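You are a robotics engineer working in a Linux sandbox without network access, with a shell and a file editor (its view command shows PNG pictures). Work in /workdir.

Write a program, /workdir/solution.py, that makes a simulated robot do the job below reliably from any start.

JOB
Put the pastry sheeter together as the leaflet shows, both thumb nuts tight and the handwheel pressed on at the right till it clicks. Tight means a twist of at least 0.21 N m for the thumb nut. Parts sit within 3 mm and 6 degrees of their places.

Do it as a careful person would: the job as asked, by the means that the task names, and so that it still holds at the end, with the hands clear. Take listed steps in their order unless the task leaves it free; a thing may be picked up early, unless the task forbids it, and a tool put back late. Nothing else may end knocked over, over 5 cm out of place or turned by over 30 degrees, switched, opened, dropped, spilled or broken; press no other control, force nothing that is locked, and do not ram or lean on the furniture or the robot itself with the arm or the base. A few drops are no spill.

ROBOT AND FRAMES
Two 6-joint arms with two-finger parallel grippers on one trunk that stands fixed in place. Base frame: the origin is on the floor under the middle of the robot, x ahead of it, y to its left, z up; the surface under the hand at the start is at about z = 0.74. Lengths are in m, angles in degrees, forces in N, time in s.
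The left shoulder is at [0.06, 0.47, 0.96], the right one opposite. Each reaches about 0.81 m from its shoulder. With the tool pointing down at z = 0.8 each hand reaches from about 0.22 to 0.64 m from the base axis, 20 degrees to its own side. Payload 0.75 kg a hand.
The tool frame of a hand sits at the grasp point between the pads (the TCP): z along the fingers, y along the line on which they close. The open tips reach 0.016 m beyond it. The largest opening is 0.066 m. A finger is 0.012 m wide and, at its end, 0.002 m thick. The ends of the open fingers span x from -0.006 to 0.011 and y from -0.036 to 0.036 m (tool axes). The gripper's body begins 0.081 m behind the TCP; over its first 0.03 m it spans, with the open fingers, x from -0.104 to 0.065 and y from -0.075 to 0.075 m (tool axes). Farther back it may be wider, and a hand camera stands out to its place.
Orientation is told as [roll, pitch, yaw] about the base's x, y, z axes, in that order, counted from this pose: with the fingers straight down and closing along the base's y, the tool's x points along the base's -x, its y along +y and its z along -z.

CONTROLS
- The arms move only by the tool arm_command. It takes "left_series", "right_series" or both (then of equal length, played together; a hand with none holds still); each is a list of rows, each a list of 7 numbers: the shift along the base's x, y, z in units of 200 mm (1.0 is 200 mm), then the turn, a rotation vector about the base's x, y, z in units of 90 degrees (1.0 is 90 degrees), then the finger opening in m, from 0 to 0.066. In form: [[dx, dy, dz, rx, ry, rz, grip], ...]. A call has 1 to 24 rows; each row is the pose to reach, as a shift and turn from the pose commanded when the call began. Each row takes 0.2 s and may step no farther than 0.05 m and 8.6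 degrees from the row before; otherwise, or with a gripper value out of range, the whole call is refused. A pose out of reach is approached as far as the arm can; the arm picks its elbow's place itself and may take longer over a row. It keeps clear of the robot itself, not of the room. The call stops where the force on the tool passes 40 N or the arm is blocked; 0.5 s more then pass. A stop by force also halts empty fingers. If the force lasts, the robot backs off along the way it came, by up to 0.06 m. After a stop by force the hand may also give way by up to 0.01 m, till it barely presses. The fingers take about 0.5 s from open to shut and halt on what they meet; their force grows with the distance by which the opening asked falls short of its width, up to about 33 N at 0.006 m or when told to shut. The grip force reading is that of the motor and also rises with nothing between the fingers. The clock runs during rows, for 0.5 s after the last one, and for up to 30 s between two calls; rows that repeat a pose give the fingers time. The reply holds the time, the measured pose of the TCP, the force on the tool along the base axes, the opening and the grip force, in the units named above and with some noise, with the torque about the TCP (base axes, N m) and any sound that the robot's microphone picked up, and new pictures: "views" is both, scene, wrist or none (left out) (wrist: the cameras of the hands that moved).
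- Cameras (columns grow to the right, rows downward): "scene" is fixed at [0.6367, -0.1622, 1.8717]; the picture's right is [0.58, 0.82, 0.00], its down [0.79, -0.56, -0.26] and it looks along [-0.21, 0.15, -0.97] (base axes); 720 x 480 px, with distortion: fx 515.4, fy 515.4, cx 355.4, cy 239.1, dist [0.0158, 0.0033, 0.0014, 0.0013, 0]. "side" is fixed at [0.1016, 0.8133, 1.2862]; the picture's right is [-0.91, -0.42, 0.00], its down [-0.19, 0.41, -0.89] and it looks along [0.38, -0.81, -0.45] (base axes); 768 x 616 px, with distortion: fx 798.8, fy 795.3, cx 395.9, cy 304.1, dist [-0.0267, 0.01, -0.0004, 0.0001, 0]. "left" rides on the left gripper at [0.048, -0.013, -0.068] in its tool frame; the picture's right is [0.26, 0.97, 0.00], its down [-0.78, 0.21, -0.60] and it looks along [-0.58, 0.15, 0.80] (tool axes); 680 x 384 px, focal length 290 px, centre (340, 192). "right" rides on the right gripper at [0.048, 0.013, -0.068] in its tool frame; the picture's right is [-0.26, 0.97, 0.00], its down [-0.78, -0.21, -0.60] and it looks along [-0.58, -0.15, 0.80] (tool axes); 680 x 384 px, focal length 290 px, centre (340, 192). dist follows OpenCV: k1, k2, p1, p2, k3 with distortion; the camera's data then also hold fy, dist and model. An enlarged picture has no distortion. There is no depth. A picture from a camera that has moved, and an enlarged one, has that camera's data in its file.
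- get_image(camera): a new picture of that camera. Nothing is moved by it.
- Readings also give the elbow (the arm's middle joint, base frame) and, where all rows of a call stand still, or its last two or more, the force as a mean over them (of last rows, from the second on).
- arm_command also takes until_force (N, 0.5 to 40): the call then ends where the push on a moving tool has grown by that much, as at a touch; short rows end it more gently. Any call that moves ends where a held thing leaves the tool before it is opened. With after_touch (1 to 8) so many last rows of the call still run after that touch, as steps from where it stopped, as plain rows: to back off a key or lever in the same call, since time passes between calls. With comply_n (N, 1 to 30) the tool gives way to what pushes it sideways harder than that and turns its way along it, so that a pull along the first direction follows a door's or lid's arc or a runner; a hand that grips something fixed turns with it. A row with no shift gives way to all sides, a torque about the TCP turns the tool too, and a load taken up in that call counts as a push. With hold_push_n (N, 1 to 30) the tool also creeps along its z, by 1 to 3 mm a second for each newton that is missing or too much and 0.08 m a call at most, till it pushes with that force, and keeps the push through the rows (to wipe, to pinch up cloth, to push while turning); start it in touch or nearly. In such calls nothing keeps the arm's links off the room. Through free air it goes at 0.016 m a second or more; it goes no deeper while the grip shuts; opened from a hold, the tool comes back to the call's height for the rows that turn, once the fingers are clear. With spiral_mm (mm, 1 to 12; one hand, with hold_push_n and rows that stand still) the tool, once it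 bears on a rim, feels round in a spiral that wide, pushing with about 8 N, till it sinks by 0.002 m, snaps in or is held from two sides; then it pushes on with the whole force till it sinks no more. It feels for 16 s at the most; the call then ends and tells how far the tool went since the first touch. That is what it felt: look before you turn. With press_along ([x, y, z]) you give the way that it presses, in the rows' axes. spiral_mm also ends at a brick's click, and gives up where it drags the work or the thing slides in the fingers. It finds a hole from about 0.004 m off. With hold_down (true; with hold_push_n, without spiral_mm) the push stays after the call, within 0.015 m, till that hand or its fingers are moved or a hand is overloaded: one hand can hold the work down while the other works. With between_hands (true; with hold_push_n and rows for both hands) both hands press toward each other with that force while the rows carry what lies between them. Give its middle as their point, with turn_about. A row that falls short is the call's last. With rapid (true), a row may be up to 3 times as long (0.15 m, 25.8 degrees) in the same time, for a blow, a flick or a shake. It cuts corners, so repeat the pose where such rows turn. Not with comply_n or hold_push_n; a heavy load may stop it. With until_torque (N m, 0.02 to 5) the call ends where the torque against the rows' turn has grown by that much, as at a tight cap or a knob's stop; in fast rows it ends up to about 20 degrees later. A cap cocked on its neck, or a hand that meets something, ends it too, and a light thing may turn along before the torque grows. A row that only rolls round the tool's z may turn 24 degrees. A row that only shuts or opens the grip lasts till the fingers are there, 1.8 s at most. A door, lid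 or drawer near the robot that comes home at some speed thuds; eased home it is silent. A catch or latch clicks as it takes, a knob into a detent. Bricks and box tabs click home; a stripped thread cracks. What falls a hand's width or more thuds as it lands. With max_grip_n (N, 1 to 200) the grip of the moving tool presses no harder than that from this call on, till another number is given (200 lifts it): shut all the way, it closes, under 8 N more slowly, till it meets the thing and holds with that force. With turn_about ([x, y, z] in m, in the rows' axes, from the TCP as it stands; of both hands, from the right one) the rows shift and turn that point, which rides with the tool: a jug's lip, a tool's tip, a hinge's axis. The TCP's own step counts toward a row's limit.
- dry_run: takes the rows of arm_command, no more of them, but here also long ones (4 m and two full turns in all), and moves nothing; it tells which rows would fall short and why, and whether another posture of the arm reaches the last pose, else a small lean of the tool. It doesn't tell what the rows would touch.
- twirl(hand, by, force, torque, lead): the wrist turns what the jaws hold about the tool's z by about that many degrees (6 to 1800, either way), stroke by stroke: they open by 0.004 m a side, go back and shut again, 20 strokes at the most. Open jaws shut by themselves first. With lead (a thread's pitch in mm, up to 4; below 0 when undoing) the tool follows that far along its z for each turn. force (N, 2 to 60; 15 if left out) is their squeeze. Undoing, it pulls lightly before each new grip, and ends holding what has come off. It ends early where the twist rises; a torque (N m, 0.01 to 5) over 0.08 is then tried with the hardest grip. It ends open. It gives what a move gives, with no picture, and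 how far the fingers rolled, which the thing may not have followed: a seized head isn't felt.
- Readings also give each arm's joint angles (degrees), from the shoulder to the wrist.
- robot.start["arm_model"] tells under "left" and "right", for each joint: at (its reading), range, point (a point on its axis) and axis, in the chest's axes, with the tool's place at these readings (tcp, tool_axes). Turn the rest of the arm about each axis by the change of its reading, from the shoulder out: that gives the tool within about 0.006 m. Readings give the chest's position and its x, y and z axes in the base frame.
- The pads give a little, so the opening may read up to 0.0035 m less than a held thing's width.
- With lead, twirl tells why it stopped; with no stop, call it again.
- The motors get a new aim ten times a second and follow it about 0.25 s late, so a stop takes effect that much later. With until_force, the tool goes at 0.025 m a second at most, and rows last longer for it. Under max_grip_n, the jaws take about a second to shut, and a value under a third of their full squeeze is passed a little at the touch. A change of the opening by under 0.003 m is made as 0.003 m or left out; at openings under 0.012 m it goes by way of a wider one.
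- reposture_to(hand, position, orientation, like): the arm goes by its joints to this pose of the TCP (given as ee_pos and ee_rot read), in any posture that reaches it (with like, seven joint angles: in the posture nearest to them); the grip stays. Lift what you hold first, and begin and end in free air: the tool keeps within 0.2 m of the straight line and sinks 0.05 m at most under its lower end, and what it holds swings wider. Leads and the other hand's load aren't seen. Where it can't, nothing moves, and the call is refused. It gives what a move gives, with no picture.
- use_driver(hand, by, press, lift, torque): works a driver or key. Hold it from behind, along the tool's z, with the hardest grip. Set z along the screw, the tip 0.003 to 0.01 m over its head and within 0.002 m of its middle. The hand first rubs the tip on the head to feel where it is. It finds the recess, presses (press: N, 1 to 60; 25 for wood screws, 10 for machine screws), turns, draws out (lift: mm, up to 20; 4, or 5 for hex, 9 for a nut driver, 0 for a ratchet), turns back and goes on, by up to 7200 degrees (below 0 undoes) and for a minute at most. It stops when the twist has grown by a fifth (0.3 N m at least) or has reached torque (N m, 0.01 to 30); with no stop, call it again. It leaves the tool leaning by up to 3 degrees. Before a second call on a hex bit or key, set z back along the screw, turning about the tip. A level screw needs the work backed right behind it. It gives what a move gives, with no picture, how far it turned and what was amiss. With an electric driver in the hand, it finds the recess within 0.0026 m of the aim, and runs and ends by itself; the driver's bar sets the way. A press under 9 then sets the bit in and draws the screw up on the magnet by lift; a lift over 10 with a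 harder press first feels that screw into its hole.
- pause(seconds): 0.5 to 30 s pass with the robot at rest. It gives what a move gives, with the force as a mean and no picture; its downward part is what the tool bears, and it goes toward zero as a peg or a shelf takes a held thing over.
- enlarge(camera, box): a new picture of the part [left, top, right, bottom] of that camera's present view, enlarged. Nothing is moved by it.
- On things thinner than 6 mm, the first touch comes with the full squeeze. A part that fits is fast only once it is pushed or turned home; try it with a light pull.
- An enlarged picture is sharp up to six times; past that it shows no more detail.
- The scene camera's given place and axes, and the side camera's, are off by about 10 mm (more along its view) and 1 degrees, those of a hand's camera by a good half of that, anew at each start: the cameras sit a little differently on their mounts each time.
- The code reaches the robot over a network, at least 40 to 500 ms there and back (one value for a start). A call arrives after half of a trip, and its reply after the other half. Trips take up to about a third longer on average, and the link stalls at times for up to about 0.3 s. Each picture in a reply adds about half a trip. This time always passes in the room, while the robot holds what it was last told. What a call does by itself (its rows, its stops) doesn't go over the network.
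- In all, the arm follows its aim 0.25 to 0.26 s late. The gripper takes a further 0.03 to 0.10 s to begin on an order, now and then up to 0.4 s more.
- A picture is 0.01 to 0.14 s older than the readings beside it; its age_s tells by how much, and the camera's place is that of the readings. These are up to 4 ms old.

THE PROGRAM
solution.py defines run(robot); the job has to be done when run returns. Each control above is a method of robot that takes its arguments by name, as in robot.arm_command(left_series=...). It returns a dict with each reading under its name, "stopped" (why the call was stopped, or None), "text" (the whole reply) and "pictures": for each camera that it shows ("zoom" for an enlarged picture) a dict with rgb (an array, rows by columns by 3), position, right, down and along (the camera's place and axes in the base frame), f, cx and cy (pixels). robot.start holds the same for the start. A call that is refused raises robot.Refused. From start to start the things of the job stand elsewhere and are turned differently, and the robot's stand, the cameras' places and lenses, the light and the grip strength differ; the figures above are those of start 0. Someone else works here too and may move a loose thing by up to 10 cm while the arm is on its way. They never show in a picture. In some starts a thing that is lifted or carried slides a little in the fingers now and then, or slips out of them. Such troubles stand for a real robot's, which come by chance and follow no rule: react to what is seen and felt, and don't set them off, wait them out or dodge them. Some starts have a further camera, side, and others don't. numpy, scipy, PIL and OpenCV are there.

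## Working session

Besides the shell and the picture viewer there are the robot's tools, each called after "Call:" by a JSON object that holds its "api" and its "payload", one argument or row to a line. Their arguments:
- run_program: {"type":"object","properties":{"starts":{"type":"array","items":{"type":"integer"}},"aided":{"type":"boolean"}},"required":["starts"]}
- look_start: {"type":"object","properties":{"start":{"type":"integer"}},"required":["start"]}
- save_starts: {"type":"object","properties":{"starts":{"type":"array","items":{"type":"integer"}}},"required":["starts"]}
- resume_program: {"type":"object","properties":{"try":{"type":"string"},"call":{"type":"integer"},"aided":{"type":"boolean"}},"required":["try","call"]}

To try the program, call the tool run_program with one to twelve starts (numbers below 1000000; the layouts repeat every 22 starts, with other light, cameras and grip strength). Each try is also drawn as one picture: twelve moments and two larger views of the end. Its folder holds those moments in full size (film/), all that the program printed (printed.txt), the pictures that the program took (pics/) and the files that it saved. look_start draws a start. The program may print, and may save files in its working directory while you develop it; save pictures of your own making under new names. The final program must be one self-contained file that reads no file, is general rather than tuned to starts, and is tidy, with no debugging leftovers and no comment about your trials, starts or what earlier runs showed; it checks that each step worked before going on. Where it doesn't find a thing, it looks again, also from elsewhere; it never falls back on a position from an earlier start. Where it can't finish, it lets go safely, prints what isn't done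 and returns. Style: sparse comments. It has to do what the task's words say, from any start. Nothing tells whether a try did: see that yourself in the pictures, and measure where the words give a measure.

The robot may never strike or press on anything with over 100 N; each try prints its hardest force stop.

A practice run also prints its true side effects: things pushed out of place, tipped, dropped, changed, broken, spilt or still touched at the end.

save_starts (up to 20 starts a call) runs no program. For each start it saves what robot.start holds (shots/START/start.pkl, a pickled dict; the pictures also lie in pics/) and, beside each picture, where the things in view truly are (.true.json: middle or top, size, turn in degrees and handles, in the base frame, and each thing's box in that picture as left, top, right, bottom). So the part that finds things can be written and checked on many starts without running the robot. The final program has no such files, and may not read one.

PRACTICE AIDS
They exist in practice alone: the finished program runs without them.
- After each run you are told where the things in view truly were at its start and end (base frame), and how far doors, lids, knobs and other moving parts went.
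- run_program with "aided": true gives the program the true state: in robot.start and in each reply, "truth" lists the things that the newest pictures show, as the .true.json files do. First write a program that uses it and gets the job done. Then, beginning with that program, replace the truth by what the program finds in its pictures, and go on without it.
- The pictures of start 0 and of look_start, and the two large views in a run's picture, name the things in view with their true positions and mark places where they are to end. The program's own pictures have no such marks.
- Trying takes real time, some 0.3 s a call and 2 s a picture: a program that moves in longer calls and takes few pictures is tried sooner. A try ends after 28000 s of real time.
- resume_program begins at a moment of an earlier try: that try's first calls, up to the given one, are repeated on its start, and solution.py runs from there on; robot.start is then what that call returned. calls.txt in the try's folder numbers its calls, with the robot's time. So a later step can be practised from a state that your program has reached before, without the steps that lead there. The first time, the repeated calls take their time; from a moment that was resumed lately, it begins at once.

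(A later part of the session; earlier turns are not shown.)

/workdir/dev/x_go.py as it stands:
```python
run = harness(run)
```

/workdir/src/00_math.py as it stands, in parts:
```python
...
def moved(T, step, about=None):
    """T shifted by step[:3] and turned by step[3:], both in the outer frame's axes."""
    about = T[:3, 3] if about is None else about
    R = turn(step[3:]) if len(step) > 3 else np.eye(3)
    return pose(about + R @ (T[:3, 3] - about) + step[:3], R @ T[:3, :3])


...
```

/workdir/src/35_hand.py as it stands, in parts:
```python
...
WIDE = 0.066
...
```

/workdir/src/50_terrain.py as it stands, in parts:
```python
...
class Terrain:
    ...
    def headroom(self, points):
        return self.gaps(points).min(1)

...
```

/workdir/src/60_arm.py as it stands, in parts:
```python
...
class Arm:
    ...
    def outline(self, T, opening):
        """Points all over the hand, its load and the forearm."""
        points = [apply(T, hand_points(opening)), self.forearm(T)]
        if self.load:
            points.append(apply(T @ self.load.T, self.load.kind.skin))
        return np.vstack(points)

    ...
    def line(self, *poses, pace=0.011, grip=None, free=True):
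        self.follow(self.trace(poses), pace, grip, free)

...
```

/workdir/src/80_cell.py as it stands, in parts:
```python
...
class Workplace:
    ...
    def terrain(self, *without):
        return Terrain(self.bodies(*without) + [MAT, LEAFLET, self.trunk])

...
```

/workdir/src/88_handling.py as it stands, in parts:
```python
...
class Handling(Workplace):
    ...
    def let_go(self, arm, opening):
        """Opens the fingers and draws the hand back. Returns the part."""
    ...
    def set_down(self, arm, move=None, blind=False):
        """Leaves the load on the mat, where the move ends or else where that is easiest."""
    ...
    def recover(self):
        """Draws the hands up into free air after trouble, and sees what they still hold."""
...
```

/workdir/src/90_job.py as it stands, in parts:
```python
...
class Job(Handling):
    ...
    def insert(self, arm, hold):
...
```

View /workdir/v/a.png

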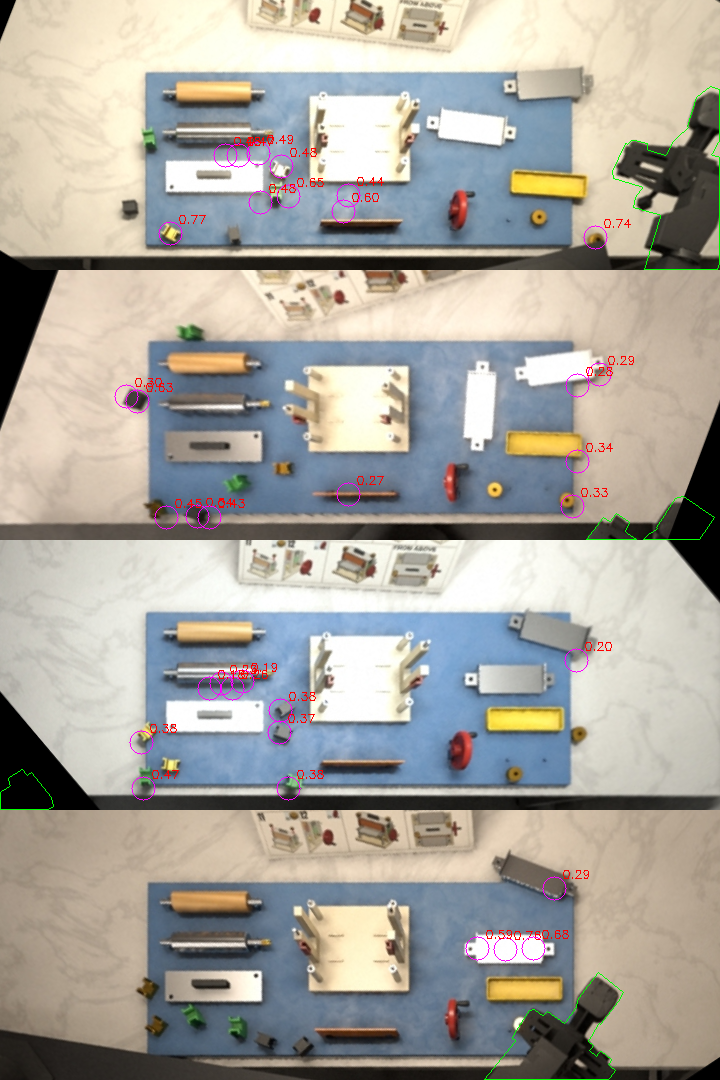

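```bash
cd /workdir && sed -n 1,345p src/60_arm.py
```

```text
# ---------------------------------------------------------------- one arm

class Trouble(Exception):
    """A step did not go as planned."""


class Arm:
    """Moves the tool to world poses, making up for the sag and dead band of each joint."""

    BAND = np.array([0.19, 0.5, 0.41, 0.15, 0.22, 0.2]) * DEG
    JITTER = np.array([0.1, 0.15, 0.22, 0.15, 0.19, 0.19]) * DEG
    DROOP = np.array([0, 0.185, 0.102, 0.75, 0.4, 0]) * DEG
    YIELD = np.array([0.37, 0.15, 0.2, 0.7, 0.6, 1.5]) * DEG
    STALL, STICKS, LIFTS = 13.0, 12.05, 11.6
    PARKED = np.array([-30, -40, 130, 0, 65, 0]) * DEG

    def __init__(self, robot, side, base):
        start = robot.start
        self.robot, self.side, self.chain = robot, side, Chain(start, side)
        self.nominal = inv(read_pose(start, side)) @ camera_pose(start['pictures'][side])
        self.model = Calibration(self.chain, base, self.nominal)
        self.view, self.heard = View(start['pictures'][side]), []
        self._read(start)
        self.aim, self.grip = self.q.copy(), WIDE
        self.sag, self.band = np.zeros((2, 6))
        self.unsure = np.array([np.eye(2) * (0.5 * j) ** 2 for j in self.JITTER])
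        self.fix, self.load, self.width, self.adrift = np.eye(4), None, 0, True

    def _read(self, reply):
        q = np.array(reply[self.side + '_joint angles'])[JOINTS] * DEG
        finer = self.chain.solve(read_pose(reply, self.side), q)
        self.q = q if finer is None or np.abs(finer - q).max() > 2 * DEG else finer
        self.opening, self.reply = reply[self.side + '_opening'], reply
        self.heard += [line for line in reply.get('text', '').splitlines() if line.startswith('heard')]

    @property
    def clicked(self):
        return any(word in line for line in self.heard for word in ('snap', 'click'))

    @property
    def tool(self):
        return self.fix @ self.model.tool(self.q)

    @property
    def parked(self):
        return np.abs(self.q - self.PARKED).max() < 8 * DEG

    @property
    def weight(self):
        return self.load.kind.weight if self.load else 0.0

    @property
    def shoulder(self):
        return apply(self.model.base, self.chain.points[1])

    def burden(self, qs, weight):
        """The torque on the shoulder in each posture, with that weight in the hand."""
        qs = np.atleast_2d(qs) + self.model.bias
        wrist, tool = np.moveaxis(self.chain.carry(qs, np.outer((-0.2, 0), Z)) - self.chain.points[1], 1, 0)[..., :2]
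        return (2.65 * np.sin(qs[:, 1] + 11 * DEG) + 9.6 * norm(wrist, axis=1)
                + (2.9 + weight) * (tool * unit(wrist)).sum(1))

    def postures(self, poses, weight=0.0):
        """Readings for many tool poses, and the cost of working in each; inf where it can't."""
        q, bend = self.chain.postures(inv(self.fix @ self.model.base) @ poses)
        q = q - self.model.bias
        reserve = self.STALL - self.burden(q, max(weight, self.weight))
        strain = np.array([(55 - bend / DEG) / 20, (30 - q[:, 4] / DEG) / 12, (np.abs(q[:, 3]) / DEG - 70) / 30,
                           (20 - self.chain.slack(q) / DEG) / 10, (bend / DEG - 115) / 10, (26 - bend / DEG) / 5,
                           (2.4 - reserve) / 0.6, (1.15 - reserve) / 0.15])
        able = (bend > 10 * DEG) & (q[:, 4] > 10 * DEG) & (np.abs(q[:, 3]) < 125 * DEG) \
            & (self.chain.slack(q) > 4 * DEG) & (reserve > 0.2)
        near = able & (apply(inv(self.model.base), poses[:, :3, 3])[:, 0] < 0.34)
        if near.any():
            able[near] = ~self.barred(q[near])
        return q, np.where(able, (np.maximum(strain, 0) ** 2).sum(0), np.inf)

    def barred(self, qs):
        """Which postures the robot refuses for bringing the hand too close to its trunk."""
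        points = self.chain.carry(qs, OPEN_HAND)
        return ((points[..., 0] < 0.182) & (np.abs(points[..., 1]) < 0.604) & (points[..., 2] < 0.834)).any(1)

    def forearm(self, T):
        """Points under the forearm when the tool is at T."""
        wrist, shoulder = apply(T, -0.2 * Z), self.shoulder
        beside = 0.03 * unit(np.cross(Z, shoulder - wrist))
        line = wrist + np.outer(np.arange(0, 0.3, 0.012), unit(shoulder - wrist)) - 0.035 * Z
        return np.vstack([line - beside, line, line + beside])

    def outline(self, T, opening):
        """Points all over the hand, its load and the forearm."""
        points = [apply(T, hand_points(opening)), self.forearm(T)]
        if self.load:
            points.append(apply(T @ self.load.T, self.load.kind.skin))
        return np.vstack(points)

    def send(self, aims, grips, **options):
        """Plays commanded joint angles and openings, a row each."""
        aims, grips = list(aims), list(grips)
        while aims:
            origin, steps = self.chain.forward(self.aim)[0], [np.zeros(6)]
            while len(steps) <= min(len(aims), 24) and norm(steps[-1][3:]) < 150 * DEG:
                k = len(steps) - 1
                step = offset(self.chain.forward(aims[k])[0], origin)
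                if norm((step - steps[k])[3:]) < 8.5 * DEG and norm((step - steps[k])[:3]) < 0.049:
                    steps.append(step)
                else:
                    aims.insert(k, (aims[k] + (aims[k - 1] if k else self.aim)) / 2)
                    grips.insert(k, grips[k])
            rows = [[*map(float, s[:3] / 0.2), *map(float, s[3:] / (90 * DEG)), float(np.clip(g, 0, WIDE))]
                    for s, g in zip(steps[1:], grips)]
            self._read(self.robot.arm_command(**{self.side + '_series': rows}, **options))
            self.aim, self.grip = aims[len(rows) - 1], grips[len(rows) - 1]
            aims, grips = aims[len(rows):], grips[len(rows):]
            torques(self) #DBG
            if self.reply['stopped']:
                self.aim = self.q.copy()
                raise Trouble(f'the {self.side} arm was stopped: {self.reply["stopped"]}')

    def synchronise(self):
        """Makes the robot's commanded pose known again; rows are steps from it."""
        aim = self.q - self.play(self.q)[0] + self.sag
        T = self.chain.forward(aim)[0]
        angles = Rotation.from_matrix(T[:3, :3] @ DOWN).as_euler('xyz', degrees=True)
        try:
            self._read(self.robot.reposture_to(hand=self.side, position=T[:3, 3].tolist(),
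                                               orientation=angles.tolist(), like=np.insert(aim / DEG, 2, 0).tolist()))
        except self.robot.Refused:
            return
        self.aim, self.sag, self.adrift = aim, np.zeros(6), False

    def play(self, q):
        """How far the joints hang from their commands in this posture, and their dead bands."""
        T, points, axes = self.chain.forward(q)

        def torque(place, weight, joints):
            return (axes * np.cross(place - points, -weight * Z)).sum(1) * (np.arange(6) < joints)

        own = (torque(0.35 * points[1] + 0.65 * points[2], 7.7, 2) + torque((points[2] + points[4]) / 2, 7.3, 3)
               + torque(apply(T, -0.135 * Z), 8.8, 5))
        load = torque(apply(T @ self.load.T, self.load.shape.centre), self.load.kind.weight, 6) if self.load else 0
        drag = 0.08 * DEG * np.abs(own + load) * (np.arange(6) == 1)
        return self.sag + self.DROOP * own + self.YIELD * load, self.band + self.BAND + drag

    def leads(self, path, pace):
        """The commands that pull the joints along a path of readings, and the way each last moved."""
        aims, ways = [self.aim], None
        for a, b in zip(path, path[1:]):
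            way = np.sign(b - a) * (np.abs(b - a) > 0.35 * self.JITTER)
            if ways is None or (way != ways).any():
                sag, band = self.play(a)
                aims += self._divide(aims[-1], a - sag + 0.8 * way * band, 0.04)
            sag, band = self.play(b)
            aims += self._divide(aims[-1], b - sag + way * band, pace)
            ways = way
        return aims[1:], ways

    def _divide(self, a, b, pace):
        poses = [self.chain.forward(q)[0] for q in np.linspace(a, b, 5)]
        steps = np.array([offset(B, A) for A, B in zip(poses, poses[1:])])
        rows = 4 * max(norm(steps[:, :3], axis=1).max() / pace, norm(steps[:, 3:], axis=1).max() / (7.8 * DEG))
        # Near its limit the shoulder lifts only slowly.
        reserve = self.STALL - self.burden(np.linspace(a, b, 5), self.weight).max()
        if reserve < 2.6:
            rows = max(rows, (a[1] - b[1]) / (0.45 * DEG * max(reserve, 0.7)))
        return list(np.linspace(a, b, int(rows) + 2)[1:])

    def follow(self, path, pace, grip=None, free=True):
        """Goes through the readings in path; a free move, with no contact, teaches the friction model."""
        before, last = self.q, path[-2] if len(path) > 1 else self.q
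        aims, ways = self.leads([self.q, *path], pace)
        aims += aims[-1:] * 2 * (pace > 0.015)
        self.send(aims, [self.grip if grip is None else grip] * len(aims))
        moves(self, before, path, aims, ways, free) #DBG
        if free:
            self._learn(ways * ((path[-1] - last) * ways > 2 * self.JITTER), np.abs(self.q - before).max())

    def stroke(self, path, opening):
        """Opens, goes back along a close-set path of readings, grips and follows it. Tells whether it got there."""
        aims, grips = [], []
        for leg, grip in ((path[::-1], opening), (path, 0)):
            rows = [aims[-1] if aims else self.aim]
            for a, b in zip(leg, leg[1:]):
                sag, band = self.play(b)
                rows.append(b - sag + np.sign(b - a) * band)
            aims += rows + rows[-1:] * (grip > 0)
            grips += [grip] * (len(aims) - len(grips))
        try:
            self.send(aims, grips)
        except Trouble:
            return False
        return True

    def press(self, T, force):
        """Bears on something with the fingertips while the tool stays at T: each joint is led by its share."""
        q = self.trace([T])[-1]
        tool, points, axes = self.chain.forward(q + self.model.bias)
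        torque = (axes * np.cross(apply(tool, TIP) - points, force @ self.model.base[:3, :3])).sum(1)
        aims = self._divide(self.aim, q - self.play(q)[0] + self.YIELD * torque, 0.01)
        self.send(aims + aims[-1:], [self.grip] * (len(aims) + 1))
        log('  press', force, 'torque', torque, 'lead', (self.aim - self.q + self.play(q)[0]) / DEG, 'off', offset(self.tool, T) / UNITS) #DBG

    def wrench(self, point):
        """The force on the tool and its torque about a world point; both include the joints' friction."""
        R = self.model.base[:3, :3]
        force = R @ self.reply[self.side + '_contact_force']
        return force, R @ self.reply[self.side + '_moment'] + np.cross(self.tool[:3, 3] - point, force)

    def _learn(self, ways, travel):
        self.unsure += (min(travel / (60 * DEG), 1) * 0.25 + 0.05) ** 2 * self.JITTER[:, None, None] ** 2 * np.eye(2)
        sag, band = self.play(self.q)
        surprises = self.q - self.aim - sag + ways * band
        if (np.abs(surprises) > 5 * self.JITTER + band * (ways == 0)).any():
            log('  adrift', surprises / DEG) #DBG
            self.adrift = True
        if np.abs(surprises).max() > 4 * DEG:
            self.synchronise()
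            raise Trouble(f'the {self.side} arm fell short')
        surprises = np.clip(surprises, -3 * self.JITTER, 3 * self.JITTER)
        for i in np.flatnonzero(ways):
            h = np.array([1, -ways[i]])
            gain = self.unsure[i] @ h / (h @ self.unsure[i] @ h + self.JITTER[i] ** 2)
            self.sag[i] += gain[0] * surprises[i]
            self.band[i] = np.clip(self.band[i] + gain[1] * surprises[i], -0.5 * self.BAND[i], self.BAND[i])
            self.unsure[i] -= np.outer(gain, h @ self.unsure[i])

    def readings(self, T, near):
        q = self.model.joints(inv(self.fix) @ T, near)
        if q is None or self.chain.slack(q) < 2 * DEG or np.abs(q - near).max() > 40 * DEG:
            raise Trouble(f'the {self.side} arm cannot go straight there')
        return q

    def trace(self, poses):
        """Readings along straight lines from the tool through the poses."""
        path, last = [self.q], self.tool
        for T in poses:
            step = offset(T, last)
            count = int(max(norm(step[:3]) / 0.02, norm(step[3:]) / (7 * DEG))) + 1
            for share in np.arange(1, count + 1) / count:
                path.append(self.spare_shoulder(self.readings(moved(last, step * share), path[-1]), path[-1]))
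            last = T
        return path[1:]

    def spare_shoulder(self, q, near):
        """Where the shoulder cannot lift, the other joints do and the tool leans a little."""
        rise = near[1] - q[1]
        if rise <= 0 or self.burden(near, self.weight) < self.STICKS:
            return q
        J = self.chain.jacobian((q + near) / 2)[1] * np.repeat([1, 0.02], 3)[:, None]
        return q + np.insert(np.linalg.lstsq(np.delete(J, 1, 1), -rise * J[:, 1], rcond=None)[0], 1, rise)

    def line(self, *poses, pace=0.011, grip=None, free=True):
        self.follow(self.trace(poses), pace, grip, free)

    def reach(self, T, tolerance, tries=3, grip=None):
        """Goes straight to T through free air and corrects until it is within tolerance."""
        for _ in range(tries):
            error = offset(T, self.tool)
            if norm(error[:3]) + 0.03 * norm(error[3:]) < tolerance and grip in (None, self.grip):
                break
            self.line(T, grip=grip)
        return norm(offset(T, self.tool)[:3])

    def tuck(self, terrain):
        """Draws the load in by the elbow and the wrist alone, so that the shoulder can lift it."""
        steps = np.array([(0, 0, -elbow, -roll * self.q[3] / DEG, pitch, roll * self.q[3] / DEG) for elbow in range(0, 40, 3)
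                          for roll in (0, 0.5, 1) for pitch in range(0, 80, 8)]) * DEG
        steps = steps[(self.chain.slack(self.q + steps) >= min(6 * DEG, self.chain.slack(self.q))) & ~self.barred(self.q + steps)]
        excess = np.maximum(self.burden(self.q + steps, self.weight) - self.LIFTS + 0.4, 0)
        for step in steps[np.argsort(norm(steps, axis=1) + 5 * excess)]:
            path = [self.q + step * [0, 0, 0.2, 0, 0, 0], self.q + step]
            if all(terrain.clearance(self.outline(self.model.tool(q), self.opening)) > 2 for q in np.linspace(*path, 8)):
                return self.follow(path, 0.02, free=False)
        if self.burden(self.q, self.weight) > self.STICKS:
            raise Trouble(f'the {self.side} arm cannot lift its load')

    def travel(self, goal, terrain, grip=None):
        """Swings to the readings goal, rising at the shoulder as far as the obstacles ask."""
        self.fix = np.eye(4)
        if self.burden(self.q, self.weight) > self.LIFTS and np.abs(goal - self.q).max() > 10 * DEG:
            self.tuck(terrain)
        opening = max(self.opening, grip or 0)
        up = -np.eye(6)[1] * DEG
        count = int(np.abs(goal - self.q).max() / (2.5 * DEG)) + 3
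        shares, lifts = np.linspace(0, 1, count), np.zeros(count)
        for k, share in enumerate(shares):
            q = self.q + share * (goal - self.q)
            spare = min(0.012, 0.02 * np.abs(goal - self.q).max() * min(share, 1 - share) / (6 * DEG) - 0.008)
            while (terrain.headroom(self.outline(self.model.tool(q), opening))[-1] < spare
                   or share > 0 and self.barred(q[None])[0]):
                q, lifts[k] = q + 1.5 * up, lifts[k] + 1.5
                if lifts[k] > 60:
                    raise Trouble(f'no free way for the {self.side} arm')
        lifts = np.maximum(lifts, np.maximum(np.r_[lifts[1:], 0], np.r_[0, lifts[:-1]]))
        ramps = np.array([(a, b) for a in range(0, 64, 1) for b in range(0, 64, 1)])
        fits = (ramps[:, :1] + np.outer(ramps[:, 1] - ramps[:, 0], shares) >= lifts).all(1)
        uphill = 1000 * (self.burden(goal, self.weight)[0] > self.LIFTS)
        first, last = min(ramps[fits], key=lambda r: r @ r + uphill * max((self.q - goal)[1] / DEG - r[0] + r[1], 0))
        path = [self.q + first * up] * (2 if first else 0) + [goal + last * up] * (2 if last else 0)
        self.follow(path + [goal], 0.04, grip)
        if self.adrift:
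            self.synchronise()

    def go(self, T, terrain, grip=None):
        self.fix = np.eye(4)
        q, cost = self.postures(T[None])
        if np.isinf(cost[0]):
            raise Trouble(f'out of reach for the {self.side} arm')
        self.travel(self.model.joints(T, q[0]) if cost[0] < 1 else q[0], terrain, grip)

    def above(self, T, terrain, margin=-1):
        """The tool's pose T, raised until the hand and its load are clear by that margin."""
        return moved(T, Z * max(0.002 - terrain.headroom(self.outline(T, self.opening))[margin], 0))

    def hover(self, T, terrain):
        """Goes as far above T as clears the obstacles, or as far as the arm reaches."""
        self.fix = np.eye(4)
        poses = np.linspace(self.above(T, terrain), T, 8)
        self.go(poses[np.isfinite(self.postures(poses)[1]).argmax()], terrain)

    def spans(self, width):
        return max(width - 4.5 * MM, 0.8 * MM) < self.opening < width + 2.5 * MM

        self.send([self.aim] * 2, [opening] * 2)

    def take(self, load, width):
        """Notes what the fingers hold: a part with its pose in the tool's frame, or None."""
        self.load, self.width = load, width
        self.unsure[:, 0, 0] += (0.4 * self.JITTER) ** 2

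    def load_box(self):
        """World points of the held part, as far as it is near the fingers."""
        points = apply(self.load.T, self.load.kind.skin)
        return apply(self.tool, points[norm(points - TIP, axis=1) < 0.06])

    def riders(self):
        back = inv(self.model.mount)
        bodies = [Body(finger_shape(self.opening), back, 'fingers', 1.5 * MM)]
        return bodies + ([Body(self.load.shape, back @ self.load.T, 'load', 1.5 * MM)] if self.load else [])

    def links(self):
        """The hand and the forearm, for what they hide from other cameras."""
        elbow, wrist = apply(self.model.base, self.chain.forward(self.q + self.model.bias)[1][2::2])
        return [Body(finger_shape(self.opening), self.tool, 'fingers', 2 * MM), Body(PALM, self.tool, 'palm', 2 * MM),
```

```bash
cd /workdir && python - <<'EOF'
import sys
sys.path.insert(0,'/workdir/dev'); from ed import sub
sub('88', """    def stand_back(self):
        \"\"\"Sets down whatever is still held and parks both arms.\"\"\"
        for attempt in range(4):
            try:
                if attempt:
                    self.recover()
                for arm in self.arms:
                    if arm.load:
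                        self.set_down(arm)
""", """    def abandon(self, arm):
        \"\"\"Lowers the load where it is, onto whatever lies under it.\"\"\"
        gap = self.terrain().headroom(arm.outline(arm.tool, arm.opening))[0]
        arm.line(moved(arm.tool, -max(gap, 0) * Z), pace=0.008, free=False)
        self.let_go(arm, min(arm.opening + 0.012, WIDE))

    def stand_back(self):
        \"\"\"Sets down whatever is still held and parks both arms.\"\"\"
        for attempt, leave in enumerate([self.set_down] * 3 + [self.abandon] * 2):
            try:
                if attempt in (1, 2):
                    self.recover()
                for arm in self.arms:
                    if arm.load:
                        leave(arm)
""")
EOF
cat dev/x_par.py; cat dev/x_res.py; cat dev/mk.sh; cat dev/fin.sh
cat > dev/x_par.py <<'EOF'
RUN='036_start152'; CALL=352; WHICH=[6]; CHANCE=0
EOF
dev/mk.sh dev/x_par.py dev/x_res.py
```

```text
WHICH=[0,1,2,3,4,5,6,7,8,9,10,11,12,13,15]; CHANCE={'finger guard':1,'handwheel':1}
PATIENCE = 4
@harness
def run(robot):
    job = restore(robot, RUN, CALL)
    try:
        for i in WHICH:
            if not job.seats[i].done: job.fill(job.seats[i])
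    except Halt: checkpoint(job); return
    except Trouble as t: print('Giving up', t)
    job.stand_back()
#!/bin/bash
# mk.sh extra files... -> solution.py (dev build)
cd /workdir; (echo 'import os; os.environ.setdefault("OPENBLAS_NUM_THREADS","1")'; cat src/*.py dev/harness.py "$@") > solution.py; python3 -m py_compile solution.py
#!/bin/bash
# final tidy build -> solution.py
cd /workdir
python3 - <<'P'
import glob, re
text = '\n\n'.join(''.join(l for l in open(f) if not l.rstrip().endswith('#DBG')).strip('\n') + '\n' for f in sorted(glob.glob('src/*.py')) if '05_dbg' not in f)
open('solution.py', 'w').write(re.sub(r'\n{4,}', '\n\n\n', text))
P
python3 -m py_compile solution.py && python3 -m pyflakes solution.py 2>/dev/null; wc -l solution.py; grep -n 'log(\|keep(\|DBG\|checkpoint' solution.py | grep -v 'np.log('
```

Call:
{"api": "resume_program", "payload": {
  "try": "036_start152",
  "call": 352
}}

```text
start 152: the program ran to its end; ended at 752 s after 45 calls; force stops 0; side effects: none; picture: runs/037_start152/film.png
truly, at the start (base frame, m): flour pan middle [0.341, -0.461, 0.763], turned -104.0 degrees; lower bearing middle [0.408, 0.298, 0.768], turned 139.0 degrees; lower bearing middle [0.491, 0.279, 0.768], turned -121.0 degrees; gap block middle [0.383, -0.01, 0.775], turned 167.0 degrees; gap block middle [0.379, 0.111, 0.775], turned 168.0 degrees; top block middle [0.442, 0.022, 0.768], turned -98.0 degrees; top block middle [0.49, -0.009, 0.768], turned -128.0 degrees; steel roller middle [0.58, 0.109, 0.777], turned -14.0 degrees; wooden roller middle [0.66, 0.097, 0.777], turned -14.0 degrees; dough table middle [0.426, -0.452, 0.766], turned -104.0 degrees; dough table middle [0.558, -0.525, 0.765], turned -59.0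 degrees; finger guard middle [0.336, -0.119, 0.777], turned -104.0 degrees; bridge plate middle [0.501, 0.138, 0.777], turned -104.0 degrees; thumb nut middle [0.215, -0.453, 0.764], turned -55.0 degrees; thumb nut middle [0.256, -0.502, 0.764], turned -27.0 degrees; handwheel middle [0.308, -0.317, 0.793], turned -14.0 degrees
truly, at the end (base frame, m): flour pan middle [0.501, -0.16, 0.778], turned 76.0 degrees; lower bearing middle [0.48, -0.244, 0.808], turned 76.0 degrees; lower bearing middle [0.522, -0.079, 0.808], turned 76.0 degrees; gap block middle [0.479, -0.244, 0.842], turned 76.0 degrees; gap block middle [0.522, -0.079, 0.842], turned 76.0 degrees; top block middle [0.442, 0.022, 0.768], turned -98.0 degrees; top block middle [0.49, -0.009, 0.768], turned -128.0 degrees; steel roller middle [0.498, -0.17, 0.815], turned 166.0 degrees; wooden roller middle [0.501, -0.162, 0.856], turned 166.0 degrees; dough table middle [0.426, -0.452, 0.766], turned -104.0 degrees; dough table middle [0.558, -0.525, 0.765], turned -59.0 degrees; finger guard middle [0.336, -0.119, 0.777], turned -104.0 degrees; bridge plate middle [0.501, 0.138, 0.777], turned -104.0 degrees; thumb nut middle [0.215, -0.453, 0.764], turned -55.0 degrees; thumb nut middle [0.256, -0.502, 0.764], turned -27.0 degrees; handwheel middle [0.308, -0.317, 0.793], turned -14.0 degrees
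```

```bash
cd /workdir && grep -c . runs/037_start152/log.txt; grep "TROUBLE\|inspect" runs/037_start152/log.txt | cut -c1-160; echo "RUN='036_start153'; CALL=219; WHICH=[3]; CHANCE=0" > dev/x_par.py; dev/mk.sh dev/x_par.py dev/x_res.py
```

```text
32
[ 780 c396 k16]  inspect wooden roller 0.84 n 276 [ 0.22 -0.09 -0.64 -0.23 -0.   -0.11] sd [ 0.06  0.55  0.28  0.26 11.8   0.08]
```

Call:
{"api": "resume_program", "payload": {
  "try": "036_start153",
  "call": 219
}}

```text
start 153: the program ran to its end; ended at 481 s after 47 calls; force stops 0; side effects: none; picture: runs/038_start153/film.png
truly, at the start (base frame, m): flour pan middle [0.398, -0.546, 0.762], turned -127.0 degrees; lower bearing middle [0.489, 0.311, 0.768], turned 130.0 degrees; lower bearing middle [0.348, 0.009, 0.768], turned -57.0 degrees; gap block middle [0.379, 0.366, 0.757], turned -28.0 degrees; gap block middle [0.317, -0.149, 0.775], turned 47.0 degrees; top block middle [0.414, 0.007, 0.768], turned 133.0 degrees; top block middle [0.356, 0.118, 0.768], turned 152.0 degrees; steel roller middle [0.551, 0.162, 0.777], turned -3.0 degrees; wooden roller middle [0.632, 0.166, 0.777], turned -3.0 degrees; dough table middle [0.51, -0.418, 0.766], turned -93.0 degrees; dough table middle [0.657, -0.451, 0.759], turned -84.0 degrees; finger guard middle [0.357, -0.11, 0.777], turned -93.0 degrees; bridge plate middle [0.468, 0.175, 0.777], turned -93.0 degrees; thumb nut middle [0.315, -0.383, 0.764], turned 97.0 degrees; thumb nut middle [0.311, -0.478, 0.764], turned -100.0 degrees; handwheel middle [0.368, -0.309, 0.793], turned -3.0 degrees
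truly, at the end (base frame, m): flour pan middle [0.526, -0.119, 0.778], turned 87.0 degrees; lower bearing middle [0.531, -0.034, 0.808], turned -93.0 degrees; lower bearing middle [0.521, -0.204, 0.808], turned -93.0 degrees; gap block middle [0.379, 0.366, 0.757], turned -28.0 degrees; gap block middle [0.317, -0.149, 0.775], turned 47.0 degrees; top block middle [0.575, -0.527, 0.768], turned 87.0 degrees; top block middle [0.356, 0.118, 0.768], turned 152.0 degrees; steel roller middle [0.526, -0.128, 0.815], turned -3.0 degrees; wooden roller middle [0.632, 0.166, 0.777], turned -3.0 degrees; dough table middle [0.51, -0.418, 0.766], turned -93.0 degrees; dough table middle [0.657, -0.451, 0.759], turned -84.0 degrees; finger guard middle [0.357, -0.11, 0.777], turned -93.0 degrees; bridge plate middle [0.468, 0.175, 0.777], turned -93.0 degrees; thumb nut middle [0.315, -0.383, 0.764], turned 97.0 degrees; thumb nut middle [0.311, -0.478, 0.764], turned -100.0 degrees; handwheel middle [0.368, -0.309, 0.793], turned -3.0 degrees
```

```bash
cd /workdir && grep "TROUBLE\|inspect" runs/038_start153/log.txt | cut -c1-160
dev/mk.sh dev/x_go.py
```

```text
[ 598 c261 k17]  inspect steel roller 0.68 n 203 [ 0.49 -0.25 -0.18 -0.65  0.   -0.07] sd [0.61 0.82 0.69 0.4  3.88 0.35]
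[ 605 c264 k19]  inspect steel roller 0.62 n 592 [ 0.13 -0.81 -0.18 -0.33 -0.   -0.34] sd [0.11 0.04 0.09 0.1  3.6  0.1 ]
```

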